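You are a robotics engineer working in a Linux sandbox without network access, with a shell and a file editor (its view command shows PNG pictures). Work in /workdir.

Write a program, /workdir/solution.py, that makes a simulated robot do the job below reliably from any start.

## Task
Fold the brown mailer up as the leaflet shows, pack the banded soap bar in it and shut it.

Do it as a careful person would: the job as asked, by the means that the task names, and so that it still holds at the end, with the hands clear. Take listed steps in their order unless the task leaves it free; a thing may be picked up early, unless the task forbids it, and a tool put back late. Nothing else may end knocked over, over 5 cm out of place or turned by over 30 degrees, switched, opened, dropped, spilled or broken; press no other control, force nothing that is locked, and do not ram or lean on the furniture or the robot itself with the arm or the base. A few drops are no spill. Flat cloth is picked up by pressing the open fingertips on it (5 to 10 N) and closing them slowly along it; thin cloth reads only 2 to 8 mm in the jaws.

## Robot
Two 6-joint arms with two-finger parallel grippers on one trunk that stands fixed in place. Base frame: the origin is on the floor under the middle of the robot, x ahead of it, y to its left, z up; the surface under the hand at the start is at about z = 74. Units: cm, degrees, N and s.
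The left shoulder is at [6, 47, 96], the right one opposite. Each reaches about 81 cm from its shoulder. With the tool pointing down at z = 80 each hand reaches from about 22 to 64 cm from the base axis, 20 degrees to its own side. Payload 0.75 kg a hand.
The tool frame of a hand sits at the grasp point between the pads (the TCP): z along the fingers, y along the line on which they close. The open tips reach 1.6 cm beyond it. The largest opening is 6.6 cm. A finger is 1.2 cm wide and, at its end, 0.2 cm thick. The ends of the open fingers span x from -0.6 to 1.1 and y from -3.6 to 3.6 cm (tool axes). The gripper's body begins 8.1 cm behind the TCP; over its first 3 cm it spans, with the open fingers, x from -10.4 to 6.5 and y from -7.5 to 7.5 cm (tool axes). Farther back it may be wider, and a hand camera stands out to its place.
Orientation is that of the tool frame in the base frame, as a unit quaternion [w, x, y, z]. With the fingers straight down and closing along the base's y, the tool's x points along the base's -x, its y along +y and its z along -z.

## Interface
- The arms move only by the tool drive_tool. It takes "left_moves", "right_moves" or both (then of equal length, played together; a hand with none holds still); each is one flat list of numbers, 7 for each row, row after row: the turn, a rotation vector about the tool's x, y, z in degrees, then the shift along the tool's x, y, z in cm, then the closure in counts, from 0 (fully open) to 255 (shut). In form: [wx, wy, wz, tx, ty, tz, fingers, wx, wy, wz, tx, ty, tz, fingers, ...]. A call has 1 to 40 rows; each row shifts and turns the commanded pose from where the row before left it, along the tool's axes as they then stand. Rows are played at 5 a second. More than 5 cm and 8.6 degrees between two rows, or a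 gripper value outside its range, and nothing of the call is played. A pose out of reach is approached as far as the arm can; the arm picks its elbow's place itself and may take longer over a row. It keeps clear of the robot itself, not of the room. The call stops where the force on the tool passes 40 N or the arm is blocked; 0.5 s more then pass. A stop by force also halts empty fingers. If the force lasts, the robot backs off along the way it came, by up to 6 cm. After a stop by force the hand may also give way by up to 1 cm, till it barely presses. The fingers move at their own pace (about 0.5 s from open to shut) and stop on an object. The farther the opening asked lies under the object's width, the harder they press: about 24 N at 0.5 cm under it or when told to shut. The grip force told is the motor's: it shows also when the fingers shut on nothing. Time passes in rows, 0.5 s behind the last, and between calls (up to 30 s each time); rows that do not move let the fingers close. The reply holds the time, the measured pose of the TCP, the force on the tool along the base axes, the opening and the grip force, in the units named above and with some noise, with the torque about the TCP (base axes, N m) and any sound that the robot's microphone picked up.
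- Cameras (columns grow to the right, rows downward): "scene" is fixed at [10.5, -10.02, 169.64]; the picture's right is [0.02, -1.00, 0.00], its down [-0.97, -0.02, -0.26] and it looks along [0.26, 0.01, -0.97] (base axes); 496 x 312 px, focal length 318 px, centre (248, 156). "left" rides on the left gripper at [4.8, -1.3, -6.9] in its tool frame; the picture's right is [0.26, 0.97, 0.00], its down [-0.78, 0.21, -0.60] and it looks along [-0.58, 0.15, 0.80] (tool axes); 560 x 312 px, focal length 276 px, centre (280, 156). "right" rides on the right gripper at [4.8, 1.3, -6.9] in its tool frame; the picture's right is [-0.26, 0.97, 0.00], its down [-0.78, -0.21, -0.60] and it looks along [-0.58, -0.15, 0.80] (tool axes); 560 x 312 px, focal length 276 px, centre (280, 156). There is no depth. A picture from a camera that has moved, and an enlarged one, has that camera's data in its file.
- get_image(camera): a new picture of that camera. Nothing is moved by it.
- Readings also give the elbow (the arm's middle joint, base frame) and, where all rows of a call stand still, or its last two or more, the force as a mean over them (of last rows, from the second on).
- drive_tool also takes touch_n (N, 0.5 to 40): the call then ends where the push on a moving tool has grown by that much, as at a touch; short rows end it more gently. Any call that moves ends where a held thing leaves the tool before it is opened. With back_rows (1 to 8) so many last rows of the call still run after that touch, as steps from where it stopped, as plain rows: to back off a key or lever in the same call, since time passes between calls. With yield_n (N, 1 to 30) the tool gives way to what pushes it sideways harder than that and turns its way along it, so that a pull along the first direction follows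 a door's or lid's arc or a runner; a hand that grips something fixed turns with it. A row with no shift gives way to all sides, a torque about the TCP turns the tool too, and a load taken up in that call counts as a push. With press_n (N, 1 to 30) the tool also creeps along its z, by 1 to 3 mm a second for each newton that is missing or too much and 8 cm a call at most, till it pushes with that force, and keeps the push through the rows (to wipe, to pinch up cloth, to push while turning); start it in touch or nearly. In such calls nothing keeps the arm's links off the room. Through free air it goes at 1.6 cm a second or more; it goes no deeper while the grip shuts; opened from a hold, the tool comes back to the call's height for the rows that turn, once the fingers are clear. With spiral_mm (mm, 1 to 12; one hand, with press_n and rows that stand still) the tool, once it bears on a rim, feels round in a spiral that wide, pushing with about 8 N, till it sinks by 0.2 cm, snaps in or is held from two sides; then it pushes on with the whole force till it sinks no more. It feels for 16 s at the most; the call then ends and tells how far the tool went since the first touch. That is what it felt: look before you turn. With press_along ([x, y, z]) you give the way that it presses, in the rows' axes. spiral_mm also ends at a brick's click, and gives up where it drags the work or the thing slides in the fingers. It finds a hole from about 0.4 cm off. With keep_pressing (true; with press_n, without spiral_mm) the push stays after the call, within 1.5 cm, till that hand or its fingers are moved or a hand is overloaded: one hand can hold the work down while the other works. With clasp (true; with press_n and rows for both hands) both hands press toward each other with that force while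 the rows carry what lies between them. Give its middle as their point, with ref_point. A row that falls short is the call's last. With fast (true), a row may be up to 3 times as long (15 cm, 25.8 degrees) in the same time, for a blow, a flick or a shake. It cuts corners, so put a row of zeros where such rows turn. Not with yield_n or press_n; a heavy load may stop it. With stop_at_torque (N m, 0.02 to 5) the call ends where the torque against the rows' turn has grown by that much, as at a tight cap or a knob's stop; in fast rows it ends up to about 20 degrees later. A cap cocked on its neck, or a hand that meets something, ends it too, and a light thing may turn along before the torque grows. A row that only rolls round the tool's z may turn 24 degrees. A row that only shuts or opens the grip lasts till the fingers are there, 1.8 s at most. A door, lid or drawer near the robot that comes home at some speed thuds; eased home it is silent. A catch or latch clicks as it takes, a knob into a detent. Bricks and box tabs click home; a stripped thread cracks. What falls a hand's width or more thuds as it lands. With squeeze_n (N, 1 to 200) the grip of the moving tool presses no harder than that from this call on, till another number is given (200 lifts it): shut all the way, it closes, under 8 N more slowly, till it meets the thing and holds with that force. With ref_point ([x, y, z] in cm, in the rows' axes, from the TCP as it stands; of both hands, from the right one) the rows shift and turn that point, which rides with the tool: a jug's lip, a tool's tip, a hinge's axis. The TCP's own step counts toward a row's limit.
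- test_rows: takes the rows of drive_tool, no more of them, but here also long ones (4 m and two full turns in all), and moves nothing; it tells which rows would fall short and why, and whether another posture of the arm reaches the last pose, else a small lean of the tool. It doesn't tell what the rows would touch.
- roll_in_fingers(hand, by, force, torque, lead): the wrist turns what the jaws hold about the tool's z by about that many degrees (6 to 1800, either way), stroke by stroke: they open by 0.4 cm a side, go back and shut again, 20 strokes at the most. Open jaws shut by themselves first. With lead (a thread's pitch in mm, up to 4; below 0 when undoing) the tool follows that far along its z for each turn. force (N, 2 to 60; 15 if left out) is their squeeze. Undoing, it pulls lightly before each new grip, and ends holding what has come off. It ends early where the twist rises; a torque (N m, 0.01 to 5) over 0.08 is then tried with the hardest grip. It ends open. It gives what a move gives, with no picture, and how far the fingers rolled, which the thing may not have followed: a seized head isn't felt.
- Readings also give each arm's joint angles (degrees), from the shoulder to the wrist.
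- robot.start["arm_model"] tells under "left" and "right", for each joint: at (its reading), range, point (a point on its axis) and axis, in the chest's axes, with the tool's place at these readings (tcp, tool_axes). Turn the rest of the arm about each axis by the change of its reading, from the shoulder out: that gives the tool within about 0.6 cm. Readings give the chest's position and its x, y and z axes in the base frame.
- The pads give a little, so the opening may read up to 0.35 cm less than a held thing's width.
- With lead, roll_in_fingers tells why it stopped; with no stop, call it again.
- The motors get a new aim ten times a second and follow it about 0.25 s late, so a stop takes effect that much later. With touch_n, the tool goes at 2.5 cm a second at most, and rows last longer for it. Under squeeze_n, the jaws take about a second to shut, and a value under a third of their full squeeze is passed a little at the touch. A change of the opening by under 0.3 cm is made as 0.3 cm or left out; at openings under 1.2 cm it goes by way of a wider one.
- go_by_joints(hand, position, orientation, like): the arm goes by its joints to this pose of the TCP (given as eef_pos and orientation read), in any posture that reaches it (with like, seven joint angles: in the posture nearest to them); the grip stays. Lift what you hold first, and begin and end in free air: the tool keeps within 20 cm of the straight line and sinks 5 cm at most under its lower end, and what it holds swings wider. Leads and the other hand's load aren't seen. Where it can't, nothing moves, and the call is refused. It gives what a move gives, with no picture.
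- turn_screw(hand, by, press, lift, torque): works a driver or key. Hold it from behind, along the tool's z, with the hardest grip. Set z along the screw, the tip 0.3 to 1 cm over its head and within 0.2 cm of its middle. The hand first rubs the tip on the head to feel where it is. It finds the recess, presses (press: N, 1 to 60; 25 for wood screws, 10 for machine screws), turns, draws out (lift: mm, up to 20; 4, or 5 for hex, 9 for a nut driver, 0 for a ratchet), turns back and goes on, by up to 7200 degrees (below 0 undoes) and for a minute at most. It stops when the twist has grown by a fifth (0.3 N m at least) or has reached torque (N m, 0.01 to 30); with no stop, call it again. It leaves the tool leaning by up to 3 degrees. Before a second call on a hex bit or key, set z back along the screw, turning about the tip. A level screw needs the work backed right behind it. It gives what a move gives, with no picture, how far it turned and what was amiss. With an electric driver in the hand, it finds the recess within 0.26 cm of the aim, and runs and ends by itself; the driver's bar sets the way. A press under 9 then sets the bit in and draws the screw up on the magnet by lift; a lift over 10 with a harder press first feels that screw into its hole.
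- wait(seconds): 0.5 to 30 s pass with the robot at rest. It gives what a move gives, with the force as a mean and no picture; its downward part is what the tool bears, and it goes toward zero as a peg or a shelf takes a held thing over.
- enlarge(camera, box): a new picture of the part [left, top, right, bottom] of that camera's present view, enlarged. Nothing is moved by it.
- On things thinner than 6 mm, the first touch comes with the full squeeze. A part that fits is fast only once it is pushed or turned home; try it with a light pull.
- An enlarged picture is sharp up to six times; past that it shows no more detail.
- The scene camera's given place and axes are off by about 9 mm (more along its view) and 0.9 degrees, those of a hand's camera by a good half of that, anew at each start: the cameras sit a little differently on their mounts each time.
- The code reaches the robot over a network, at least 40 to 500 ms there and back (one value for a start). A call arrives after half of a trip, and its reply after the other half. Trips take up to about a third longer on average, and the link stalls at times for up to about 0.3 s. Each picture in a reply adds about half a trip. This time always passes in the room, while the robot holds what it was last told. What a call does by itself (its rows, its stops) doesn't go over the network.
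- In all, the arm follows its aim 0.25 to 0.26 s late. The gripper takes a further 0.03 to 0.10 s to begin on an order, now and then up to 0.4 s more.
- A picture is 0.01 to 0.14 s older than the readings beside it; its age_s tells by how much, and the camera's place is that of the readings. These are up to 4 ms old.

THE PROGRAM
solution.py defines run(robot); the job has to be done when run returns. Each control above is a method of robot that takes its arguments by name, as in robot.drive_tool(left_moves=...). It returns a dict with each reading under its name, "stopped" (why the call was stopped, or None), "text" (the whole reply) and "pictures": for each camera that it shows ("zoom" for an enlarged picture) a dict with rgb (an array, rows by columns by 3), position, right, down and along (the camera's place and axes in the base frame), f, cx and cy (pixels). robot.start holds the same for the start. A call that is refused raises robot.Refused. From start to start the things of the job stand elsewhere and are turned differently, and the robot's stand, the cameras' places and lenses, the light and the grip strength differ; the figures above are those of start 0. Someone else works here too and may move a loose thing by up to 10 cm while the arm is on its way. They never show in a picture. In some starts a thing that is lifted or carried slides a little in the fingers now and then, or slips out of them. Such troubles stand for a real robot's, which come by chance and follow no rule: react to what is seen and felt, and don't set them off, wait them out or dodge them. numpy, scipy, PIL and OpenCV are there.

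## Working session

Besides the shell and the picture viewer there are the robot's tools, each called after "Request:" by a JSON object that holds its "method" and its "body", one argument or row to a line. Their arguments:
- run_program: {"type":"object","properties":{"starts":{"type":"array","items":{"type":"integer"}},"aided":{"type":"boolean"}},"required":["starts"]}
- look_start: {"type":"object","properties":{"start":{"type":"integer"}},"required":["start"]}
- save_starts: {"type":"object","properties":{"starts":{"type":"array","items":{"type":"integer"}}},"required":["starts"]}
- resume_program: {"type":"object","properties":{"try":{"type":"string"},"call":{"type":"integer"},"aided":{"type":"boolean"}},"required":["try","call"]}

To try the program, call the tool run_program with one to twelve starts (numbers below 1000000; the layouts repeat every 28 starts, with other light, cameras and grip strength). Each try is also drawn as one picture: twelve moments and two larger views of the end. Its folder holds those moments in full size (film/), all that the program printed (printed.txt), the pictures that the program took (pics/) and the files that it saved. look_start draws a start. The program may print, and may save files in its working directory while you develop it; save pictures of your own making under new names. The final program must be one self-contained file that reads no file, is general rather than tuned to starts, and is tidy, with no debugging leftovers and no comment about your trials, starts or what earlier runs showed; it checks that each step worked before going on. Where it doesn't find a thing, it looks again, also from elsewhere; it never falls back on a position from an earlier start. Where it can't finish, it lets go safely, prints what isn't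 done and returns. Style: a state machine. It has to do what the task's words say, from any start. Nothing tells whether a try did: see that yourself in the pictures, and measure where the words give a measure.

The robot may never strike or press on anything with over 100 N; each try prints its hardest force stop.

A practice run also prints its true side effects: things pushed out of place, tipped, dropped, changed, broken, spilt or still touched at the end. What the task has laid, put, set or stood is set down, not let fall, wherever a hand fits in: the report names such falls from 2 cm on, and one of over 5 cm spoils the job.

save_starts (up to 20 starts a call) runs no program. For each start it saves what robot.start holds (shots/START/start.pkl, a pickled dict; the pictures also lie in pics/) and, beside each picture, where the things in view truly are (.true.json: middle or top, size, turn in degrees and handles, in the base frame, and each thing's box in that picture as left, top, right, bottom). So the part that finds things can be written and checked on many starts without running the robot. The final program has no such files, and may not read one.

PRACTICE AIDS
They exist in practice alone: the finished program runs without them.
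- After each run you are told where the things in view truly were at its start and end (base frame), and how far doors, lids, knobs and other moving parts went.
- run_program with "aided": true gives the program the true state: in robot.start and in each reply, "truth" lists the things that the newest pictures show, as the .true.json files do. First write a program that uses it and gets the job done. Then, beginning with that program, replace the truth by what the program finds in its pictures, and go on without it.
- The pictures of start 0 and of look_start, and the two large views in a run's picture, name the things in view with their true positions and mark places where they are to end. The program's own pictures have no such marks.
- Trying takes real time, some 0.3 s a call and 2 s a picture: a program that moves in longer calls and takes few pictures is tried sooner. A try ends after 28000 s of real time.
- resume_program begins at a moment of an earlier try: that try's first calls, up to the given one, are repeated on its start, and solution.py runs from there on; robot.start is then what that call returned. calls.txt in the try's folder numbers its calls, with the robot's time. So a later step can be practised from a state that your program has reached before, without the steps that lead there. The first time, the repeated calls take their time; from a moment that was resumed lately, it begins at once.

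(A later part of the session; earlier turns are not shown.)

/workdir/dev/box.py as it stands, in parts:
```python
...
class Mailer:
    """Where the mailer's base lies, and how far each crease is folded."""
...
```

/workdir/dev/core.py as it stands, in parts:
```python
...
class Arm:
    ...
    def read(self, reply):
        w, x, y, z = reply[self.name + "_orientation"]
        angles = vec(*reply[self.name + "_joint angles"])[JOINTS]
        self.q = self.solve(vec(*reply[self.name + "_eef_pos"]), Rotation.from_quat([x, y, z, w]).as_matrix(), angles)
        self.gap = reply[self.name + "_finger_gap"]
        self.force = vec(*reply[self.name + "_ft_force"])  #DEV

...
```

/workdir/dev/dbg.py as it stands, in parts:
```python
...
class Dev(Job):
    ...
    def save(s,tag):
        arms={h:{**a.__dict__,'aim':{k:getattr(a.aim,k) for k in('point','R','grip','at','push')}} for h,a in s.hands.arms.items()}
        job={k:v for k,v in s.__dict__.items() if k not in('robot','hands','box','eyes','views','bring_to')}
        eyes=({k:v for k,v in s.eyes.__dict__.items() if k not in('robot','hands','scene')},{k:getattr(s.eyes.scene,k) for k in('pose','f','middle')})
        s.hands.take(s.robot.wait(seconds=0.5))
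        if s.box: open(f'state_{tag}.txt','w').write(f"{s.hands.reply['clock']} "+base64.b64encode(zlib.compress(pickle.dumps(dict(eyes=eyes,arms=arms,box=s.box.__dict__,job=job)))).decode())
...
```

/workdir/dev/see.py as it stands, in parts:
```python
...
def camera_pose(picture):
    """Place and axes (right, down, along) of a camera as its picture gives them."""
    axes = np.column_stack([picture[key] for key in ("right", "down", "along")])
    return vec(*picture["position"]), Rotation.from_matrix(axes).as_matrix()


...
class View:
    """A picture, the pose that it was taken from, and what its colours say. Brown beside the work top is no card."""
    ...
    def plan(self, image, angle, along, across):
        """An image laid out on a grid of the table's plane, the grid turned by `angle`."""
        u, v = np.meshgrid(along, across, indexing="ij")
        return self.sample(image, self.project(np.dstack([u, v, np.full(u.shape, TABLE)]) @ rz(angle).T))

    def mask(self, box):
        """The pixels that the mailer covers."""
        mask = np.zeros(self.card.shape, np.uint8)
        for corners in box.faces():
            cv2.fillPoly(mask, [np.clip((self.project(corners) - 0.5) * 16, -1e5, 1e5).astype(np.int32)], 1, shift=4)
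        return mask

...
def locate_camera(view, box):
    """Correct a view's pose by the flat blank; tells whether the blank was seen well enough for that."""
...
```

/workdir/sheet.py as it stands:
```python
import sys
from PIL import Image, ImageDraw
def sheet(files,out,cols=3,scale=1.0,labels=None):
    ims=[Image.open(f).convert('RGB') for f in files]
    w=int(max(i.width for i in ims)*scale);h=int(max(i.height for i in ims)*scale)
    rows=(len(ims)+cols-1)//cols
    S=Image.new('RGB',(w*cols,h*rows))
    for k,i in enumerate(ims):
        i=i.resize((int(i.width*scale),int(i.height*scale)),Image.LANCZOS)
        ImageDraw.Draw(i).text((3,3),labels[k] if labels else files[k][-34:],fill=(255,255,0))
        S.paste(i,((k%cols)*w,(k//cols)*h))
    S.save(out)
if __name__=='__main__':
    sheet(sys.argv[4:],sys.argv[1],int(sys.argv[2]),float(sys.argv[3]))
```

```bash
cd /workdir; sed -n 1,260p dev/task.py
```

```text
# ---------------------------------------------------------------- handling the mailer

OTHER = {"left": "right", "right": "left"}

# Where the mailer lies for a step, so that both hands can work on it. With the work top square to the robot: (x, y, heading);
# with the top at a slant: (depth from its near edge, place along that edge, heading).
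Site = namedtuple("Site", "square slanting")
PRYING = Site((35.9, 1.0, 10), (7.8, -26.5, 26))
FOLDING = Site((35.4, 1.0, 10), (8.2, -26.5, 26))
CORNERING = Site((35.4, 1.0, 10), (8.5, -24.5, 7))
TURNED = Site((35.5, 2.5, -12), (8.5, -24.5, -8))
PACKING = Site((32.3, -2.0, 0), (7.0, -20.0, -9))
MIDDLE = Site((35.0, 0.0, 0), (9.0, -23.0, 0))


class Work:
    """Hands, eyes and mailer, and the moves that all steps share."""

    def __init__(self, robot):
        self.robot, self.hands = robot, Hands(robot)
        self.eyes, self.box = Eyes(robot, self.hands), None
        self.views, self.confirmed, self.taken, self.pressed = [], True, None, False
        self.go = 1                              # how many times the present step has been begun

    @property
    def slanting(self):
        """Whether the work top stands at a slant to the robot, so that the right hand has to reach far."""
        return self.eyes.top.angle > 20

    def on(self, panel, folds, spot, R, grip=None, **more):
        """Aim at a spot of the blank, with these creases folded so far."""
        return Aim(self.box.point(*spot, panel, folds), R, grip, **more)

    def held(self, name, tilt, bearing, roll):
        """Axes of a hand whose fingers lean by `tilt` toward the lid (bearing 0) or the mailer's far side (90)."""
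        return rz(self.box.yaw) @ slanted(name, tilt, bearing, roll)

    def poke(self, panel, folds, spot, R, force=0.0, gap=0.0, finger=0, face=1):
        """Aim that puts a fingertip on the outside (face 1) or inside (-1) of a panel."""
        inward = face * self.box.frame(panel, folds)[0][:, 2]
        corner = np.clip(4 * R.T @ inward, -1, 1) * (0.6, 0.2, 0)
        return self.on(panel, folds, (*spot, CARD * (face < 0)), R, closure(gap), at=finger_tip(finger, gap) + corner, push=force * inward)

    def park(self, stance=WATCH):
        x, y, _ = self.site(MIDDLE)
        self.hands.travel({name: self.eyes.stance(name, stance, vec(x, y + 7 * s, TABLE), 35.5) for name, s in SIDE.items()})

    def look(self, *parts):
        """Take the hands away and find the mailer again, these parts newly folded."""
        for stance, reach, swing in ((LOW if self.box.folds["lid"] > 80 else WATCH, 12, 24), ((15, 40, 40), 16, 60), ((5, 90, 90), 16, 180)):
            self.park(stance)
            self.views = self.eyes.views(self.box)
            box, fit = track(self.box, self.views, parts, reach, swing)
            self.seen(box, fit, parts)  #DEV
            if fit > 0.65:
                self.box, self.confirmed = box, False
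                return
        raise Lost("the mailer is not seen standing on the table")

    def confirm(self):
        """Is the mailer still where it was seen? The arms may hide it now, so on a later go only a clear sight of it elsewhere counts."""
        box, fit = track(self.box, self.eyes.views(self.box), reach=11, swing=12)
        self.say("   confirm", box.place - self.box.place, round(fit, 2))  #DEV
        if (np.abs(box.place - self.box.place) > (1.0, 1.0, 4.0)).any() and (fit > 0.6 or self.go == 1):
            raise Trouble("the mailer is not where it was")
        self.confirmed = True

    def approach(self, aims, back=6.0, near=1.0, side=0.0):
        """Bring hands from afar to just short of their aims, along the fingers; before the first touch, look once more."""
        self.hands.travel({name: aim.but(side - back * aim.R[:, 2] + 2 * UP) for name, aim in aims.items()})
        self.hands.move({name: aim.but(-near * aim.R[:, 2]) for name, aim in aims.items()}, step=1.5)
        self.hands.settle(*aims)
        if not self.confirmed:
            self.confirm()

    def withdraw(self, *names, back=6.0, up=2.0):
        ways = {}
        for name in names:
            aim = self.hands[name].aim.but(push=(0, 0, 0))
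            ways[name] = [aim.but(-0.6 * aim.R[:, 2]), aim.but(-back * aim.R[:, 2] + up * UP)]
        self.hands.move(ways, step=1.5)

    def let_go(self, name, gap=3.0, back=5.0):
        aim = self.hands[name].aim.but(push=(0, 0, 0))
        self.hands.move({name: [aim, aim.but(grip=closure(gap))]}, free=False, dwell=2)
        self.withdraw(name, back=back)

    def hold(self, name, aim, force=20.0, side=0.0):
        """Hold the mailer down with shut fingertips."""
        self.approach({name: aim}, side=side)
        self.hands.move({name: [aim, aim.but(push=(0, 0, -force))]}, step=0.5, free=False)

    def hold_floor(self, name, x, y, R):
        """With the lid up, the hand comes from the front, so that it nudges the lid back and does not land on its edge."""
        self.hold(name, Aim(self.box.point(x, y, CARD), R, SHUT), side=self.box.way(-3.2 * (self.box.folds["back"] > 80), 0, 0))

    def hold_left_wall(self, tilt=72):
        """Nudge the tray into line with both fingertips, then hold it down by its left wall, just clear of the lid."""
        hands, R = self.hands, self.held("left", tilt, 90, 90)

        def aim(y, z):
            return Aim(self.box.point(-1.0, y, z), R, closure(5.2), at=TIP - (0.6 * np.sign(R[2, 0]), 0, 0))
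        wall, nudge = 8.97 + 0.5 * cos(tilt), 0.6
        self.approach({"left": aim(wall + 0.8, 5.3)}, near=0.0)
        hands.move({"left": aim(wall - nudge, 5.3)}, step=0.4, free=False, dwell=2)
        self.box.centre += self.box.way(0, hands["left"].miss() @ self.box.way(0, 1, 0) - nudge, 0)
        hands.move({"left": [aim(wall + 0.4, 5.3), aim(wall + 0.4, 6.4), aim(8.62, 6.4)]}, step=0.8)
        hands.settle("left")
        hands.move({"left": [aim(8.62, 5.8), aim(8.62, 5.8).but(push=-12 * UP)]}, step=0.5, free=False)

    def leave_left_wall(self):
        aim = self.hands["left"].aim.but(push=(0, 0, 0))
        self.hands.move({"left": [aim, aim.but(0.5 * UP), aim.but(self.box.way(0, 6, 3))]}, step=1.5)

    def together(self, name, way, step=1.0, brace=0.85):
        """Move a hand that works on the mailer, while the hand that holds it down pushes back."""
        holder = self.hands[OTHER[name]].aim
        braced = [holder.but(push=holder.push * UP - brace * aim.push * (1, 1, 0)) for aim in way]
        self.hands.move({name: way, OTHER[name]: braced}, step=step, free=False)

    def shut_on_card(self, name, aim):
        self.hands.move({name: aim}, step=0.8, free=False, dwell=3)
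        if not 0.05 < self.hands[name].gap < 0.6:
            raise Trouble(f"the {name} hand did not get hold of the card")

    def pinch_front(self, name, y, slant=0.0, camera=1, depth=3.0):
        """Take the standing front wall by its faces at `y`, the hand slanting out to its own side."""
        box, upright = self.box, {"front": 89}
        axes = box.frame("front", upright)[0]
        R = tool_axes(axes @ vec(cos(slant), -SIDE[name] * sin(slant), 0), axes @ vec(0, camera * SIDE[name], 0))
        pinch = self.on("front", upright, (depth - 10.6, y, CARD / 2), R, SHUT)
        self.approach({name: pinch.but(box.way(-3.5 * cos(box.folds["front"]), 0, 0), grip=closure(4.5))}, near=0.0)
        self.shut_on_card(name, pinch)
        return pinch

    def tip_up(self, name, pinch, pivots, angle):
        """Tip the mailer about two of its corners; gives the way back."""
        first, second = (self.box.point(*corner, 0) for corner in pivots)
        way = []
        for share in np.linspace(0, 1, 4):
            swing = turn(unit(second - first) * angle * share)
            way.append(pinch.but(point=first + swing @ (pinch.point - first) + 0.4 * share * UP, R=swing @ pinch.R))
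        self.hands.move({name: way}, step=0.6, free=False, dwell=2)
        return way[::-1]

    def drag(self, place):
        """Press a fingertip of each hand on the flat blank and draw it to a place."""
        box, hands = self.box, self.hands
        halfway = vec(*place[:2], box.yaw + 0.3 * (place[2] - box.yaw))
        spots, axes = {}, {}

        def awkwardness(spot):
            backed = min(self.eyes.top.depth(blank.point(*spot)) for blank in (box, Mailer(*place))) > 2
            return not backed, abs(box.point(*spot)[0] - 35)
        for name, s in SIDE.items():
            spots[name] = min(((x, 10.5 * s, CARD) for x in (-3.5, 0, 3.5, 7.5)), key=awkwardness)
            leans = [slanted(name, tilt, 80, 0) for tilt in (12, 22, 32, 42)]
            beyond = box.point(*spots[name]) + (1.5, -1.5 * s, 2)
            axes[name] = next((R for R in leans if hands[name].reaches(Aim(beyond, R))), leans[-1])

        def aims(where, force=0.0):
            return {name: Aim(Mailer(*where).point(*spots[name]), axes[name], SHUT, push=-force * UP) for name in HANDS}
        self.approach(aims(box.place))
        hands.move(aims(box.place), step=0.5, free=False)
        way = [aims(where, 9) for where in [*np.linspace(box.place, halfway, 4), *np.linspace(halfway, place, 4)[1:]]]
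        hands.move({name: [both[name] for both in way] for name in HANDS}, step=0.6, free=False, dwell=2)
        lead = dict.fromkeys(HANDS, np.zeros(3))
        for _ in range(4):
            short = {name: (aim.point - hands[name].where()) * (1, 1, 0) for name, aim in way[-1].items()}
            if max(map(np.linalg.norm, short.values())) < 0.3:
                break
            lead = {name: lead[name] + short[name] for name in HANDS}
            hands.move({name: aim.but(lead[name]) for name, aim in way[-1].items()}, step=0.6, free=False, dwell=2)
        hands.move(way[-1], free=False)
        self.box = Mailer(*place, box.folds)
        self.withdraw(*HANDS)

    def slide(self, name, place):
        """Slide the mailer over the table with the hand that holds it."""
        aim, box = self.hands[name].aim, self.box
        way = []
        for x, y, yaw in np.linspace(box.place, place, 5):
            R = rz(yaw - box.yaw)
            way.append(aim.but(point=vec(x, y, TABLE) + R @ (aim.point - box.centre), R=R @ aim.R))
        self.hands.move({name: way}, step=0.8, free=False)
        self.box = Mailer(*place, box.folds)

    def site(self, site):
        """Place and heading of a working site, shifted sideways with the free part of the work top."""
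        top = self.eyes.top
        if not top:
            return vec(*site.square)
        (u, v, heading), usual = (vec(top.near, 0, 0) + site.slanting, -2.5) if self.slanting else (site.square, 23.5)
        x, y, _ = rz(top.angle) @ vec(u, v + np.interp(top.left - usual, (-7, 0, 5), (-5.6, 0, 2)), 0)
        return vec(x, y, heading)

    def bring_to(self, place, exactly=False):
        """Move the mailer to where both hands can work on it, unless it is there."""
        overhung = self.box.folds["tuck"] > 30 and self.box.folds["lid"] > -15
        for slack in (0.5 if exactly else 1.0, 1.0, 1.5, 2.0):
            if (np.abs((self.box.place - place) @ rz(self.eyes.top.angle)) < (slack + overhung) * vec(1.0, 1.6, 4.0)).all():
                return
            if self.box.folds["front"] < 45:
                self.drag(place)
            elif overhung:
                self.hold_left_wall(tilt=60)
                self.slide("left", place)
                self.leave_left_wall()
            else:
                name = "left" if self.box.centre[1] > -5 and self.box.yaw < 20 else "right"
                self.pinch_front(name, 3.0 * SIDE[name], 26, -1, 1.5 if self.box.locked("right outer") else 3.0)    # above the soap
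                self.slide(name, place)
                self.let_go(name, back=8)
            self.look("front", "back")
        raise Trouble("the mailer does not stay where it is put")

    def set_back(self):
        """Put the soap bar down where it was taken, if it is still in the hand."""
        taken, self.taken = self.taken, None
        if taken and self.hands["right"].gap > 2:
            height = max(self.hands["right"].where(TIP)[2] - taken.point[2], 0)
            self.hands.travel({"right": taken.but(height * UP)})
            self.hands.move({"right": taken}, step=1.0, free=False)

    def back_off(self):
        """After a step that went wrong: open both hands and draw them out along their fingers."""
        hands, waiting = self.hands, list(HANDS)
        for step in (hands.slacken, self.set_back):
            with suppress(Trouble):
                step()
        for name in HANDS * 2:
            with suppress(Trouble):
                if name in waiting:
                    hands.move({name: hands[name].aim.but(grip=closure(hands[name].gap + 3))}, free=False, dwell=3, squeeze_n=200)
                    if hands[name].where(TIP)[2] < TABLE + 21:
                        self.withdraw(name, back=7, up=3)
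                    waiting.remove(name)
        with suppress(Trouble):
            self.park()
        hands.agree()


# ---------------------------------------------------------------- the steps

# How the hand is held while it turns an ear: (ear's angle, lean, bearing, roll)
EAR_HANDS = {
    "left back ear": ((-20, 42, 105, -120), (20, 42, 92, -135), (90, 46, 90, -180), (138, 50, 88, -192)),
    "right back ear": ((-20, 46, 80, 60), (90, 46, 75, 60), (140, 48, 70, 62)),
    "left front ear": ((-20, 14, 100, -180), (138, 18, 100, -180)),
    "right front ear": ((-20, 14, 50, -80), (90, 15, 75, -90), (140, 20, 95, -90)),
}
# Where and how the other hand holds the floor down meanwhile: (x, y, lean, bearing, roll)
EAR_HOLDS = {"left": (-0.8, 3.6, 15, 75, -180), "right": (-1.0, -2.5, 20, 52, -90)}
# Folds from which on an ear counts as folded in, and a wing as turned far enough to be crimped
EAR_IN, WING_TURNED = {"front": 45, "back": 65}, 38


def spring_back(peak):
```

```bash
cd /workdir; ls runs/137_start335 runs/137_start335/pics | head -120; cat dev/dbg.py; cat mk.py
```

```text
runs/137_start335:
calls.txt
film
film.png
look_001.pkl
look_002.pkl
look_003.pkl
look_004.pkl
look_005.pkl
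look_006.pkl
look_007.pkl
look_008.pkl
look_009.pkl
look_010.pkl
look_011.pkl
out.txt
pics
printed.txt
solution.py
state_1.txt
state_1a.txt
state_2.txt
state_3.txt

runs/137_start335/pics:
000_left.json
000_left.png
000_right.json
000_right.png
000_scene.json
000_scene.png
002_zoom.json
002_zoom.png
005_left.json
005_left.png
007_left.json
007_left.png
010_left.json
010_left.png
012_left.json
012_left.png
015_left.json
015_left.png
017_left.json
017_left.png
019_left.json
019_left.png
022_left.json
022_left.png
024_left.json
024_left.png
027_left.json
027_left.png
029_left.json
029_left.png
032_zoom.json
032_zoom.png
034_right.json
034_right.png
037_right.json
037_right.png
039_right.json
039_right.png
042_right.json
042_right.png
044_right.json
044_right.png
046_right.json
046_right.png
049_right.json
049_right.png
051_right.json
051_right.png
054_right.json
054_right.png
056_right.json
056_right.png
059_right.json
059_right.png
061_zoom.json
061_zoom.png
062_zoom.json
062_zoom.png
065_left.json
065_left.png
066_right.json
066_right.png
067_zoom.json
067_zoom.png
070_left.json
070_left.png
071_right.json
071_right.png
072_zoom.json
072_zoom.png
083_left.json
083_left.png
084_right.json
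084_right.png
085_zoom.json
085_zoom.png
097_left.json
097_left.png
098_right.json
098_right.png
099_zoom.json
099_zoom.png
106_left.json
106_left.png
107_right.json
107_right.png
108_zoom.json
108_zoom.png
118_left.json
118_left.png
119_right.json
119_right.png
120_zoom.json
120_zoom.png
126_left.json

# ---------------------------------------------------------------- development aids
import pickle, time, base64, zlib, traceback
from PIL import Image
import copyreg; copyreg.pickle(Top,lambda t:(tuple,(tuple(t),)))
np.set_printoptions(precision=2,suppress=True,linewidth=200,legacy='1.25')
NAMES={'front wall':'front','back wall':'back','lid':'lid','tuck flap':'tuck'}
for _s in HANDS: NAMES.update({f'{_s} outer wall':f'{_s} outer',f'{_s} wall top':f'{_s} top',f'{_s} inner wall':f'{_s} inner',f'{_s} lid wing':f'{_s} wing',f'{_s} front ear':f'{_s} front ear',f'{_s} back ear':f'{_s} back ear'})
def short(k): return k if ' ' not in k else k[0].upper()+''.join(w[0] for w in k.split()[1:])
OUT=open('out.txt','w')
_take0=Hands.take
def _take(h,reply):
    _take0(h,reply); x={k:v for k,v in reply.items() if (not k.startswith(('left','right','chest','text','truth','pictures','clock','stops so')) and v) or 'reach' in k}
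    if x: print('   !!',reply['clock'],str(x)[:230],file=OUT,flush=True)
Hands.take=_take
def fl(f):
    lock={s:abs(f.get(f'{s} outer',90)-90)<3 and 76<f.get(f'{s} top',81)<90 and abs(f.get(f'{s} inner',99)-97)<8 for s in HANDS}
    return ' '.join(f'{short(k)}={v:.0f}' for k,v in sorted(f.items()) if abs(v)>2.5 and not(k.split()[0] in HANDS and 'wing' not in k and lock[k.split()[0]] and f.get(k.split()[0]+' top',0)>70))
_init=View.__init__
def _keep(v,*a): _init(v,*a); v.raw=a
View.__init__=_keep
class Spy:
    def __init__(s,robot): s.r=robot; s.start=robot.start; s.Refused=robot.Refused; s.truth=[]
    def __getattr__(s,k):
        def call(**a):
            r=getattr(s.r,k)(**a); s.truth+=r.get('truth',[]); return r
        return call
class Dev(Job):
    """the job with the truth logged beside it"""
    def __init__(s,robot,state=None):
        robot=Spy(robot); s.n=0; s.things={}; s.frame0=None
        if state:
            s.robot=robot; d=pickle.loads(zlib.decompress(base64.b64decode(state)))
            s.hands=Hands.__new__(Hands); s.hands.robot=robot; s.hands.arms={}; s.hands.clicks=0
            for h,v in d['arms'].items():
                a=Arm.__new__(Arm); a.__dict__.update(v); a.aim=Aim(**v['aim']); s.hands.arms[h]=a
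            s.box=Mailer(0,0,0); s.box.__dict__.update(d['box']); s.__dict__.update(d['job']); s.views=[]; s.confirmed=False
            e=s.eyes=Eyes.__new__(Eyes); e.__dict__.update(d['eyes'][0]); e.top=Top(*e.top); e.robot=robot; e.hands=s.hands; e.scene=View.__new__(View); e.scene.__dict__.update(d['eyes'][1]); e.scene.card=np.zeros((312,496))
            return
        Job.__init__(s,robot); robot.truth+=robot.start.get('truth',[])
    def say(s,*a): print(*a,file=OUT,flush=True)
    def save(s,tag):
        arms={h:{**a.__dict__,'aim':{k:getattr(a.aim,k) for k in('point','R','grip','at','push')}} for h,a in s.hands.arms.items()}
        job={k:v for k,v in s.__dict__.items() if k not in('robot','hands','box','eyes','views','bring_to')}
        eyes=({k:v for k,v in s.eyes.__dict__.items() if k not in('robot','hands','scene')},{k:getattr(s.eyes.scene,k) for k in('pose','f','middle')})
        s.hands.take(s.robot.wait(seconds=0.5))
        if s.box: open(f'state_{tag}.txt','w').write(f"{s.hands.reply['clock']} "+base64.b64encode(zlib.compress(pickle.dumps(dict(eyes=eyes,arms=arms,box=s.box.__dict__,job=job)))).decode())
    def mine(s,xy,yaw):
        true,est=s.frame0; d=est[2]-true[2]; return vec(*(est[:2]+rz(d)[:2,:2]@(vec(*xy[:2])-true[:2])),yaw+d)
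    def fresh(s,last=48):
        T={t['name']:t for t in s.robot.truth[-last:]}; s.things.update({t['name']:t for t in s.robot.truth}); s.robot.truth=[]
        folds={NAMES[k[13:]]:t['now'] for k,t in T.items() if k[13:] in NAMES}; m=T.get('brown mailer'); pl=None
        if m and s.frame0: pl=s.mine(m['centre'],m['yaw']+90); pl[2]=(pl[2]+90)%180-90
        return pl,folds,m and m['tilt']
    def anchor(s):
        s.fresh(); t=s.things.get('brown mailer')
        if t: true=vec(*t['centre'][:2],(t['yaw']+180)%180-90); s.frame0=(true,s.box.place); s.say('   frame off',s.box.place-true)
    def soap(s):
        s.fresh(); t=s.things.get('banded soap bar')
        return t and s.frame0 and (s.mine(t['centre'],t['yaw']),t['centre'][2],t['tilt'])
    def seen(s,box,fit,parts):
        s.n+=1; pl,folds,tilt=s.fresh()
        pickle.dump(dict(views=[v.raw for v in s.views],expected=(s.box.place,dict(s.box.folds)),parts=parts,seen=(box.place,box.folds),true=(pl,folds)),open(f'look_{s.n:03d}.pkl','wb'))
        err={k:v-folds[k] for k,v in box.folds.items() if k in folds and abs(v-folds[k])>5}
        s.say(f'[{s.n}] look {s.hands.reply["clock"]:.0f}s',box.place.round(1),f'fit {fit:.2f}',fl(box.folds),'| off',None if pl is None else (box.place-pl).round(1),f'TILT {tilt}' if tilt else '',' '.join(f'{short(k)}{v:+.0f}' for k,v in err.items()))
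    def note(s,tag,*names,force=False):
        if not s.box: return
        txt=' '.join(f'{n[0]} miss {s.hands[n].miss().round(1)} F {np.round(s.hands[n].force).astype(int)} gap {s.hands[n].gap}'+(f' q {s.hands[n].q.round().astype(int)} dq {(s.hands[n].q-s.hands[n].goal).round(1)}' if np.linalg.norm(s.hands[n].miss())>0.9 and tag!='pried' else '') for n in names)
        if QUIET and not force: return s.say('  .',tag,txt)
        s.n+=1; v=s.eyes.scene_view(s.box.point(3,0,4),15); Image.fromarray(v.raw[0]['rgb']).save(f'v_{s.n:03d}_{tag}.png'); pl,folds,tilt=s.fresh(16)
        for cam in CAMS: Image.fromarray(s.robot.get_image(camera=cam)['pictures'][cam]['rgb']).save(f'v_{s.n:03d}_{cam}.png'); folds={**s.fresh(16)[1],**folds}
        s.say(f'  .{s.n}',tag,txt,'|',None if pl is None else (pl-s.box.place).round(1),f'TILT {tilt}' if tilt else '',fl(folds))
    carried=0
    def carry_soap(s,soap,way,**o):
        s.carried+=1
        if FAULT and FAULT[0]=='slip' and s.carried==FAULT[1]:
            a=s.hands['right'].aim; mid=a.but((way[-1].point-a.point)*FAULT[2])
            s.hands.move({'right':mid},**o); s.hands.move({'right':mid.but(grip=closure(5.8))},dwell=4); s.hands.move({'right':mid},dwell=3); way=way[-1:]; s.note('slipped',force=True)
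        Job.carry_soap(s,soap,way,**o)
    def begin(s,task,tries):
        if FAULT and FAULT[0]=='shift' and not tries and list(STATES).index(task) in FAULT[1]: s.box.centre+=vec(*FAULT[2],0); s.bring_to=lambda *a,**k:s.__dict__.pop('bring_to')
        index=list(STATES).index(task)
        if s.box and not s.resumed: s.save(f'{index}'+' abcdefgh'[tries].strip())
        s.resumed=False; s.say('==',index,task,f'(try {tries})' if tries else '')
def run(robot):
    global TRIES
    index,blob=STATE[min(STATE,key=lambda t:abs(t-robot.start['clock']))] if STATE else (FIRST,None)
    job,last,TRIES=Dev(robot,blob),LAST if LAST>=0 else index-LAST-1,MAXTRIES
    agenda=list(STATES)[index:last+1]; job.resumed=bool(STATE)
    if STATE and index in(12,): job.look('lid')
    try:
        work_through(job,agenda)
        if not agenda: job.save(f'{last+1}')
    except (Lost,Trouble,robot.Refused) as trouble:
        job.say('END',repr(trouble),traceback.format_exc()[-600:])
    job.say('RESULT',list(STATES).index(agenda[0]) if agenda else last+1,f'{job.hands.reply["clock"]:.0f}s')
#!/usr/bin/env python3
"""mk.py final | mk.py [RUN:STATE [LAST]]  -> solution.py   (Q=1: no pictures at notes)"""
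import sys,os,glob,py_compile,re
os.chdir('/workdir'); state=None; first=0; last=18
src=''.join(open(f'dev/{f}.py').read() for f in('core','box','see','task'))
if sys.argv[1:]==['final']:
    src=open('dev/head.txt').read()+''.join(l for l in src.splitlines(True) if '#DEV' not in l)
else:
    if len(sys.argv)>1 and ':' in sys.argv[1]:
        state={}
        for item in sys.argv[1].split(','):
            r,st=item.split(':'); d=glob.glob(f'runs/{r}')[0]; clock,blob=open(f'{d}/state_{st}.txt').read().split(); state[float(clock)]=(int(re.match(r'\d+',st)[0]),blob)
            c=min((abs(float(l.split()[1])-float(clock)),int(l.split()[0])) for l in open(f'{d}/calls.txt') if l.split()[3]=='wait')
            print('resume',d,'call',c)
    if len(sys.argv)>2: last=sys.argv[2]
    src+=open('dev/dbg.py').read()+f'FIRST,LAST={first},{last}\nSTATE={state!r}\nQUIET={bool(os.environ.get("Q"))}\nCAMS={os.environ.get("V","").split()}\nMAXTRIES={os.environ.get("T","TRIES")}\nFAULT={os.environ.get("F")}\n'
open('solution.py','w').write(src); py_compile.compile('solution.py')
```

```bash
cd /workdir; grep -n "def survey" dev/task.py; awk '/def survey/{f=1} f{print; n++} n>48{exit}' dev/task.py; python3 sheet.py /tmp/s.png 3 1 runs/137_start335/pics/000_scene.png runs/137_start335/pics/062_zoom.png runs/137_start335/pics/067_zoom.png runs/137_start335/pics/065_left.png runs/137_start335/pics/066_right.png runs/137_start335/pics/061_zoom.png
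```

```text
268:    def survey(self):
    def survey(self):
        """Find the flat blank, and learn from it where the hands and cameras truly are."""
        eyes, hands = self.eyes, self.hands
        aside = {name: Aim((32, 2 + 30 * s, 94), DOWN, OPEN) for name, s in SIDE.items()}

        def blank(view, guess=Mailer(36, -2, 0), swing=180):
            return follow(search(guess, [view], 21, swing, 1.5), [view])[0]
        hands.travel(aside)
        view = eyes.scene_view(vec(40, -2, TABLE), 34)
        box = before = blank(view)
        if not locate_camera(view, box):
            self.park()
            box = blank(eyes.hand_view("left"))
            hands.travel(aside)
            before = blank(eyes.scene_view(box.point(5, 0, 0), 23), box, 12)
        sightings = {}
        for name in HANDS:
            sightings[name] = eyes.sightings(name, box)
            hands.travel({name: aside[name]})
            view = eyes.scene_view(box.point(5, 0, 0), 23)
            again = blank(view, before, 36)
            self.say("   survey", box.place, before.place, again.place, len(sightings[name]))  #DEV
            if np.linalg.norm(again.centre - before.centre) > 1.0:
                raise Trouble("the blank has been moved")
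        box = eyes.calibrate(box, sightings)
        self.say("   calibrated", box.place, [len(sightings[name]) for name in HANDS])  #DEV
        if locate_camera(view, box):
            eyes.scene.pose = view.pose
        scene = eyes.scene_view(box.centre, 60)
        self.park()
        eyes.top, self.box = find_top(scene, [scene, *eyes.views(box)]), box
        if self.slanting:
            hands["right"].stretch = 56.3        # this arm works far out there, and an arm that is almost straight misjudges its force
        self.anchor()  #DEV
        self.say("   top", eyes.top)  #DEV

    # -- front and back walls

    def pad(self, along=0, forward=4):
        """Axes of an open hand whose outer pad faces the front wall's edge, and which finger that is."""
        out, edge = self.box.way(-1, 0, 0), self.box.way(0, -1, 0)
        R = turn(forward * edge) @ tool_axes(-UP * cos(along) - edge * sin(along), edge)
        return R, int(np.sign(R[:, 1] @ out))

    def lift_front(self):
        if self.slanting:
            self.scoop_front()
        else:
            self.pry_front()
```

View /tmp/s.png

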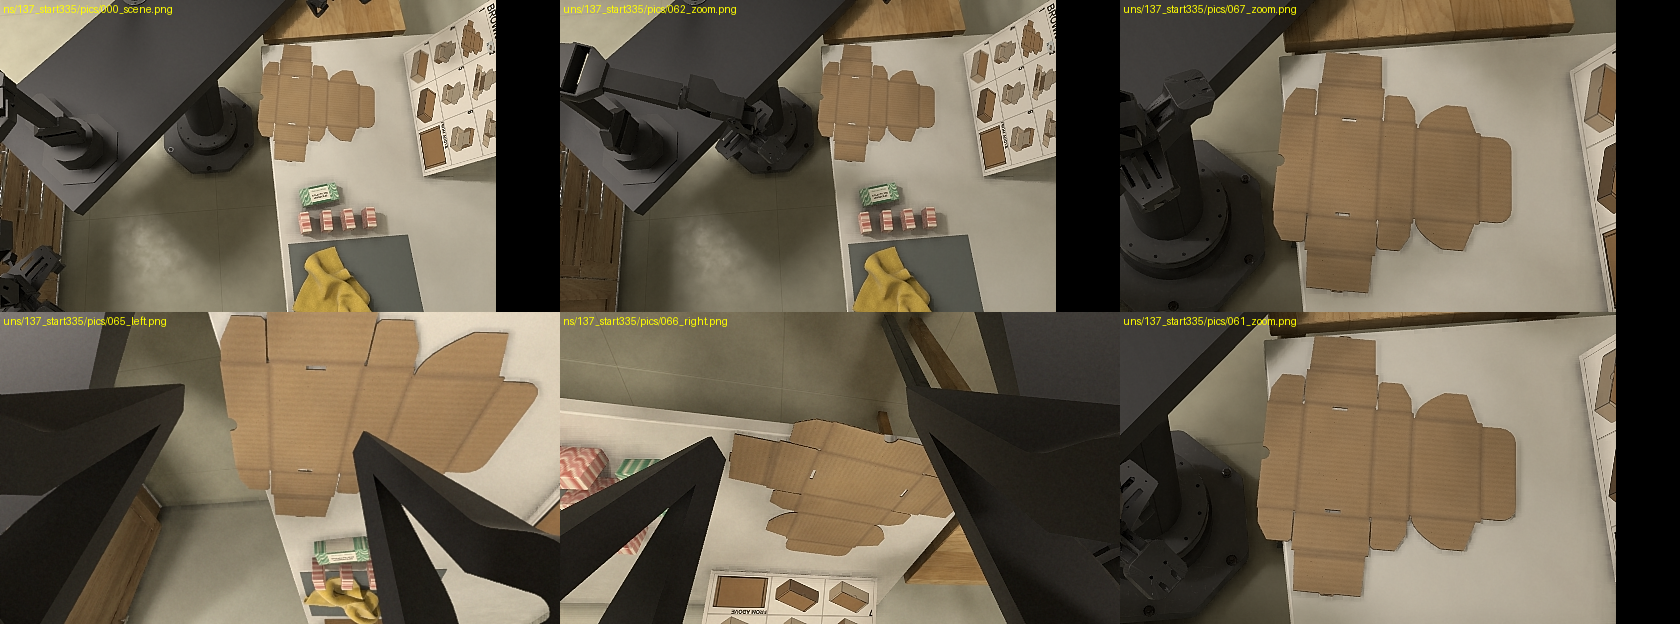

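```bash
cd /workdir; for d in runs/*/; do if [ -f $d/look_001.pkl ] && grep -q "^   top" $d/out.txt 2>/dev/null; then echo -n "$(basename $d) $(grep '^   top' $d/out.txt | tail -1 | sed 's/   top //; s/Top//; s/angle=//; s/near=//; s/left=//; s/ //g');  "; fi; done; echo; cat runs/137_start335/out.txt | head -12; cat runs/137_start335/calls.txt | sed -n 58,74p
```

```text
114_start15 (45,24.5,-2.0);  114_start27 (45,24.5,-0.5);  114_start3 (0,20.0,24.5);  115_start15 (45,24.5,-2.25);  115_start27 (45,24.5,-0.75);  115_start3 (0,20.0,24.5);  116_start15 (45,25.0,-2.25);  116_start27 (45,24.5,-0.75);  117_start15 (45,24.5,-2.25);  117_start27 (45,24.5,-0.75);  120_start111 (45,24.5,-0.75);  120_start56 (0,20.5,24.0);  120_start57 (0,19.5,23.5);  120_start58 (0,17.5,23.25);  120_start60 (0,17.5,24.5);  120_start62 (0,19.5,19.5);  120_start63 (0,17.0,18.75);  120_start66 (0,20.0,28.75);  120_start67 (0,19.5,19.0);  120_start76 (0,20.0,29.25);  120_start81 (0,17.5,24.0);  120_start99 (45,24.5,-2.25);  132_start214 (0,19.5,18.75);  132_start218 (0,20.0,24.0);  137_start218 (0,20.0,24.0);  137_start304 (0,19.0,18.25);  137_start311 (0,24.5,24.25);  137_start324 (0,20.0,23.75);  137_start332 (0,16.5,18.75);  137_start335 (0,16.5,-7.5);  137_start337 (0,20.5,23.5);  137_start344 (0,19.5,23.75);  137_start351 (45,25.0,-2.25);  137_start362 (0,20.0,24.5);  137_start368 (0,20.5,24.5);  137_start369 (0,18.0,23.5);  
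== 0 find the flat mailer 
   survey [40.37  8.02 34.4 ] [40.37  8.02 34.4 ] [40.49  7.93 34.42] 11
   survey [40.37  8.02 34.4 ] [40.37  8.02 34.4 ] [40.48  7.94 34.41] 11
   calibrated [39.65  7.95 34.85] [11, 11]
   frame off [ 0.05  0.25 -0.15]
   top Top(angle=0, near=16.5, left=-7.5)
[1] look 100s [39.5  8.  34.9] fit 0.98  | off [-0.1  0.1  0. ]  
== 1 lift the front wall 
   confirm [ 0.05 -0.05 -0.04] 0.9
[2] look 136s [37.6 -4.6 17.5] fit 0.92  | off [0.  0.  0.7]  Rfe+10
   confirm [-0.16  0.46  0.01] 0.67
[3] look 162s [36.1 -4.7 12.5] fit 0.90  | off [-0.  -0.1 -0.3]  Rfe+10
58 99.7 s get_image
59 99.8 s enlarge
60 101.7 s wait
61 105.2 s drive_tool
62 107.3 s drive_tool
63 108.5 s drive_tool
64 109.7 s drive_tool
65 110.9 s drive_tool
66 112.1 s drive_tool
67 113.3 s drive_tool
68 113.4 s get_image
69 113.5 s get_image
70 113.6 s enlarge
71 115.7 s drive_tool
72 123.4 s drive_tool
73 125.1 s drive_tool
74 126.5 s drive_tool
```

```bash
cd /workdir; cat > dev/topdata.py <<'EOF'
import glob,pickle,json,os,re,sys
import numpy as np
from PIL import Image
src=''.join(open(f'/workdir/dev/{f}.py').read() for f in('core','box','see'))
exec(src)
def load(d):
    L=pickle.load(open(f'{d}/look_001.pkl','rb'))
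    views=[View(p,pose) for p,pose,*_ in L['views']]
    zs=sorted(glob.glob(f'{d}/pics/*_zoom.json'))[:6]
    z=min(zs,key=lambda f:json.load(open(f))['f'])
    pic=json.load(open(z)); pic['rgb']=np.array(Image.open(z[:-4]+'png').convert('RGB'))
    return View(pic,L['views'][2][1]),views,Mailer(*L['seen'][0])
RUNS=[d for d in sorted(glob.glob('/workdir/runs/1[1-9]?_start*')) if os.path.exists(f'{d}/look_001.pkl') and os.path.exists(f'{d}/out.txt') and '   top' in open(f'{d}/out.txt').read() and int(os.path.basename(d)[:3])>=117]
EOF
cat > /tmp/t1.py <<'EOF'
exec(open('/workdir/dev/topdata.py').read())
rows=[]
for name in sys.argv[1:]:
    d='/workdir/runs/'+name
    scene,views,box=load(d)
    al,ac=np.arange(70,0,-0.33),np.arange(45,-60,-0.33)
    row=[]
    for v in [scene,*views[:2]]:
        row.append(np.clip(v.plan(v.light,0,al,ac)*200,0,255))
    rows.append(np.hstack(row))
Image.fromarray(np.vstack(rows).astype(np.uint8)).save('/tmp/s.png')
EOF
python3 /tmp/t1.py 137_start335 137_start311 137_start332 120_start63 137_start351; cat runs/137_start335/pics/062_zoom.json
```

```text
{"position": [66.43, -44.92, 187.8], "right": [0.7644, 0.6447, 0.0], "down": [0.6097, -0.7229, -0.3252], "along": [-0.2097, 0.2486, -0.9456], "f": 393.8, "cx": 248.0, "cy": 156.0, "age_s": 0.091}
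```

View /tmp/s.png

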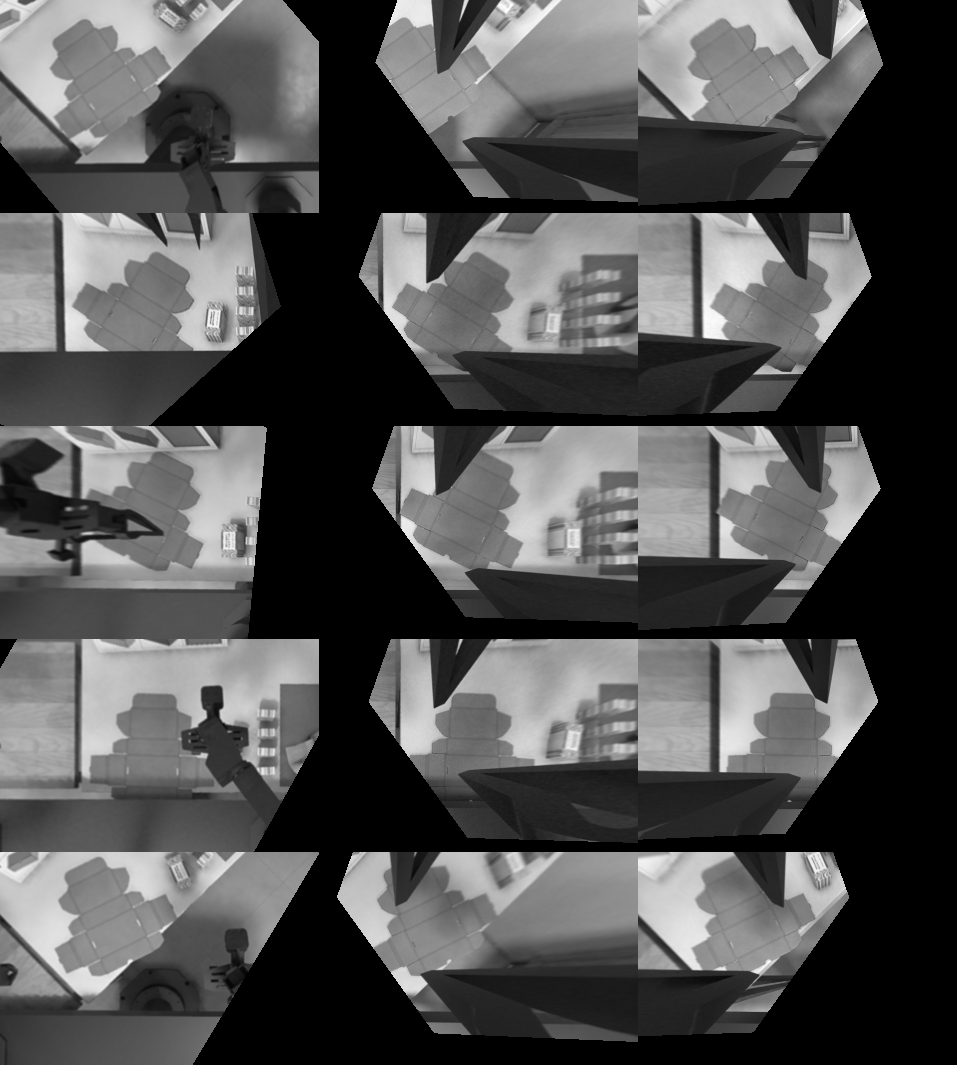

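```bash
cd /workdir; cat > /tmp/t2.py <<'EOF'
exec(open('/workdir/dev/topdata.py').read())
for d in RUNS:
    scene,views,box=load(d); views=[scene,*views]
    depths, widths, ends,per = np.arange(12, 36, 0.5), np.arange(-15, 42, 0.25), {},{}
    for angle in range(-45, 46, 15):
        per[angle]=[]
        for view in views:
            bare, wood = (view.plan(image, angle, np.arange(23, 60), widths) > 0.5 for image in (view.bare, view.card * (1 - view.mask(box))))
            per[angle].append((bare[:, :-24] & bare[:, 2:-22] & ~bare[:, 6:-18] & wood[:, 14:-10] & wood[:, 24:]).sum(0))
        ends[angle]=sum(per[angle])
    o=sorted(ends,key=lambda a:-ends[a].max()); angle=o[0]; k=ends[angle].argmax()
    nears=[]
    for v in views[:3]:
        light=v.plan(v.light,angle,depths,np.arange(-70,25)); st=((light[3:] > 0.55) & (light[:-3] < 0.72 * light[3:])).sum(1)
        nears.append(f'{depths[np.argmax(st>0.8*st.max())]+1}({st.max()})')
    old=re.findall(r'   top Top\((.*)\)',open(f'{d}/out.txt').read())[-1]
    print(os.path.basename(d).ljust(13),[(a,int(ends[a].max())) for a in o[:2]],[int(p[k]) for p in per[angle]],widths[k]+1,*nears,'|',re.sub('[a-z=]','',old))
EOF
python3 /tmp/t2.py
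```

```text
117_start15   [(45, 47), (30, 12)] [29, 0, 0, 18] -2.0 24.5(51) 25.0(39) 23.5(24) | 45, 24.5, -2.25
117_start27   [(45, 58), (30, 12)] [30, 0, 9, 19] -0.75 24.5(47) 25.0(42) 23.5(28) | 45, 24.5, -0.75
120_start111  [(45, 52), (30, 13)] [29, 0, 0, 23] -0.5 24.5(49) 25.0(43) 23.5(29) | 45, 24.5, -0.75
120_start56   [(0, 88), (-15, 12)] [34, 8, 31, 15] 24.0 20.5(20) 23.5(22) 28.0(21) | 0, 20.5, 24.0
120_start57   [(0, 103), (-15, 17)] [37, 10, 31, 25] 23.5 19.5(57) 24.0(34) 27.0(23) | 0, 19.5, 23.5
120_start58   [(0, 87), (-15, 15)] [35, 8, 32, 12] 23.25 17.5(25) 25.0(47) 26.5(25) | 0, 17.5, 23.25
120_start60   [(0, 75), (15, 16)] [29, 2, 34, 10] 24.5 17.5(26) 28.5(19) 22.0(16) | 0, 17.5, 24.5
120_start62   [(0, 108), (-15, 19)] [34, 7, 33, 34] 19.5 19.5(64) 26.0(68) 26.0(24) | 0, 19.5, 19.5
120_start63   [(0, 96), (-15, 14)] [36, 13, 33, 14] 18.75 17.0(17) 28.0(25) 26.0(31) | 0, 17.0, 18.75
120_start66   [(0, 78), (15, 16)] [32, 0, 34, 12] 28.75 20.0(31) 27.5(33) 24.5(24) | 0, 20.0, 28.75
120_start67   [(0, 96), (-15, 16)] [36, 8, 31, 21] 19.0 19.5(36) 25.0(66) 27.5(18) | 0, 19.5, 19.0
120_start76   [(0, 88), (15, 19)] [33, 0, 37, 18] 29.25 20.0(43) 27.5(30) 24.0(20) | 0, 20.0, 29.25
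120_start81   [(0, 56), (-15, 18)] [12, 5, 29, 10] 24.0 17.5(29) 26.0(61) 23.5(19) | 0, 17.5, 24.0
120_start99   [(45, 69), (30, 13)] [32, 0, 12, 25] -2.25 24.5(51) 24.5(38) 23.5(26) | 45, 24.5, -2.25
132_start214  [(0, 103), (-15, 17)] [35, 10, 33, 25] 18.75 19.5(46) 27.5(27) 26.5(25) | 0, 19.5, 18.75
132_start218  [(0, 53), (-15, 15)] [8, 7, 31, 7] 24.25 20.0(42) 26.0(62) 27.5(22) | 0, 20.0, 24.0
137_start218  [(0, 52), (15, 16)] [7, 8, 29, 8] 24.0 20.0(41) 26.5(63) 27.5(22) | 0, 20.0, 24.0
137_start304  [(0, 60), (-15, 15)] [11, 8, 31, 10] 18.25 19.0(46) 25.0(69) 23.0(23) | 0, 19.0, 18.25
137_start311  [(0, 104), (15, 18)] [34, 7, 29, 34] 24.25 24.5(56) 24.0(41) 28.0(21) | 0, 24.5, 24.25
137_start324  [(0, 61), (15, 16)] [10, 3, 37, 11] 23.75 20.0(76) 26.5(63) 17.0(12) | 0, 20.0, 23.75
137_start332  [(0, 82), (15, 19)] [19, 9, 29, 25] 18.5 16.5(55) 21.5(25) 26.0(27) | 0, 16.5, 18.75
137_start335  [(45, 60), (30, 13)] [31, 0, 0, 29] -1.0 24.5(40) 25.0(39) 22.5(46) | 0, 16.5, -7.5
137_start337  [(0, 80), (15, 14)] [35, 8, 34, 3] 23.25 20.5(40) 28.5(19) 25.0(26) | 0, 20.5, 23.5
137_start344  [(0, 111), (-15, 17)] [37, 9, 35, 30] 23.75 19.5(61) 27.5(28) 25.0(25) | 0, 19.5, 23.75
137_start351  [(45, 60), (30, 13)] [27, 0, 11, 22] -2.25 25.0(48) 25.0(36) 23.5(30) | 45, 25.0, -2.25
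137_start362  [(0, 85), (15, 17)] [31, 0, 30, 24] 24.5 20.0(77) 25.0(63) 27.0(22) | 0, 20.0, 24.5
137_start368  [(0, 35), (-15, 6)] [5, 0, 30, 0] 24.5 20.5(23) 26.0(40) 27.0(23) | 0, 20.5, 24.5
137_start369  [(0, 83), (-15, 18)] [7, 12, 32, 32] 23.5 18.0(55) 29.0(20) 27.0(22) | 0, 18.0, 23.5
```

```bash
cd /workdir; nproc; cat > /tmp/t3.py <<'EOF'
import os; os.environ['OMP_NUM_THREADS']='1'; os.environ['OPENBLAS_NUM_THREADS']='1'
exec(open('/workdir/dev/topdata.py').read())
from multiprocessing import Pool
def job(d):
    scene,views,box=load(d)
    out=[]
    fs=sorted(glob.glob(f'{d}/pics/*_left.json')+glob.glob(f'{d}/pics/*_right.json'))
    z=min(sorted(glob.glob(f'{d}/pics/*_zoom.json'))[:6],key=lambda f:json.load(open(f))['f'])
    for f in fs:
        n=os.path.basename(f)[:3]
        if n=='000' or n>os.path.basename(z)[:3]: continue
        pic=json.load(open(f)); pic['rgb']=np.array(Image.open(f[:-4]+'png').convert('RGB'))
        v=View(pic,camera_pose(pic))
        if locate_camera(v,box): out.append((f,v.pose))
    pickle.dump(out,open(f'/tmp/sight_{os.path.basename(d)}.pkl','wb'))
    return len(out)
with Pool(os.cpu_count()) as p: print(p.map(job,RUNS))
EOF
time python3 /tmp/t3.py
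```

```text
2
[19, 19, 18, 22, 22, 22, 20, 20, 16, 20, 21, 20, 20, 16, 22, 22, 22, 22, 21, 17, 21, 19, 22, 21, 18, 20, 20, 22]
real	0m49.837s
user	1m19.935s
sys	0m1.547s
```

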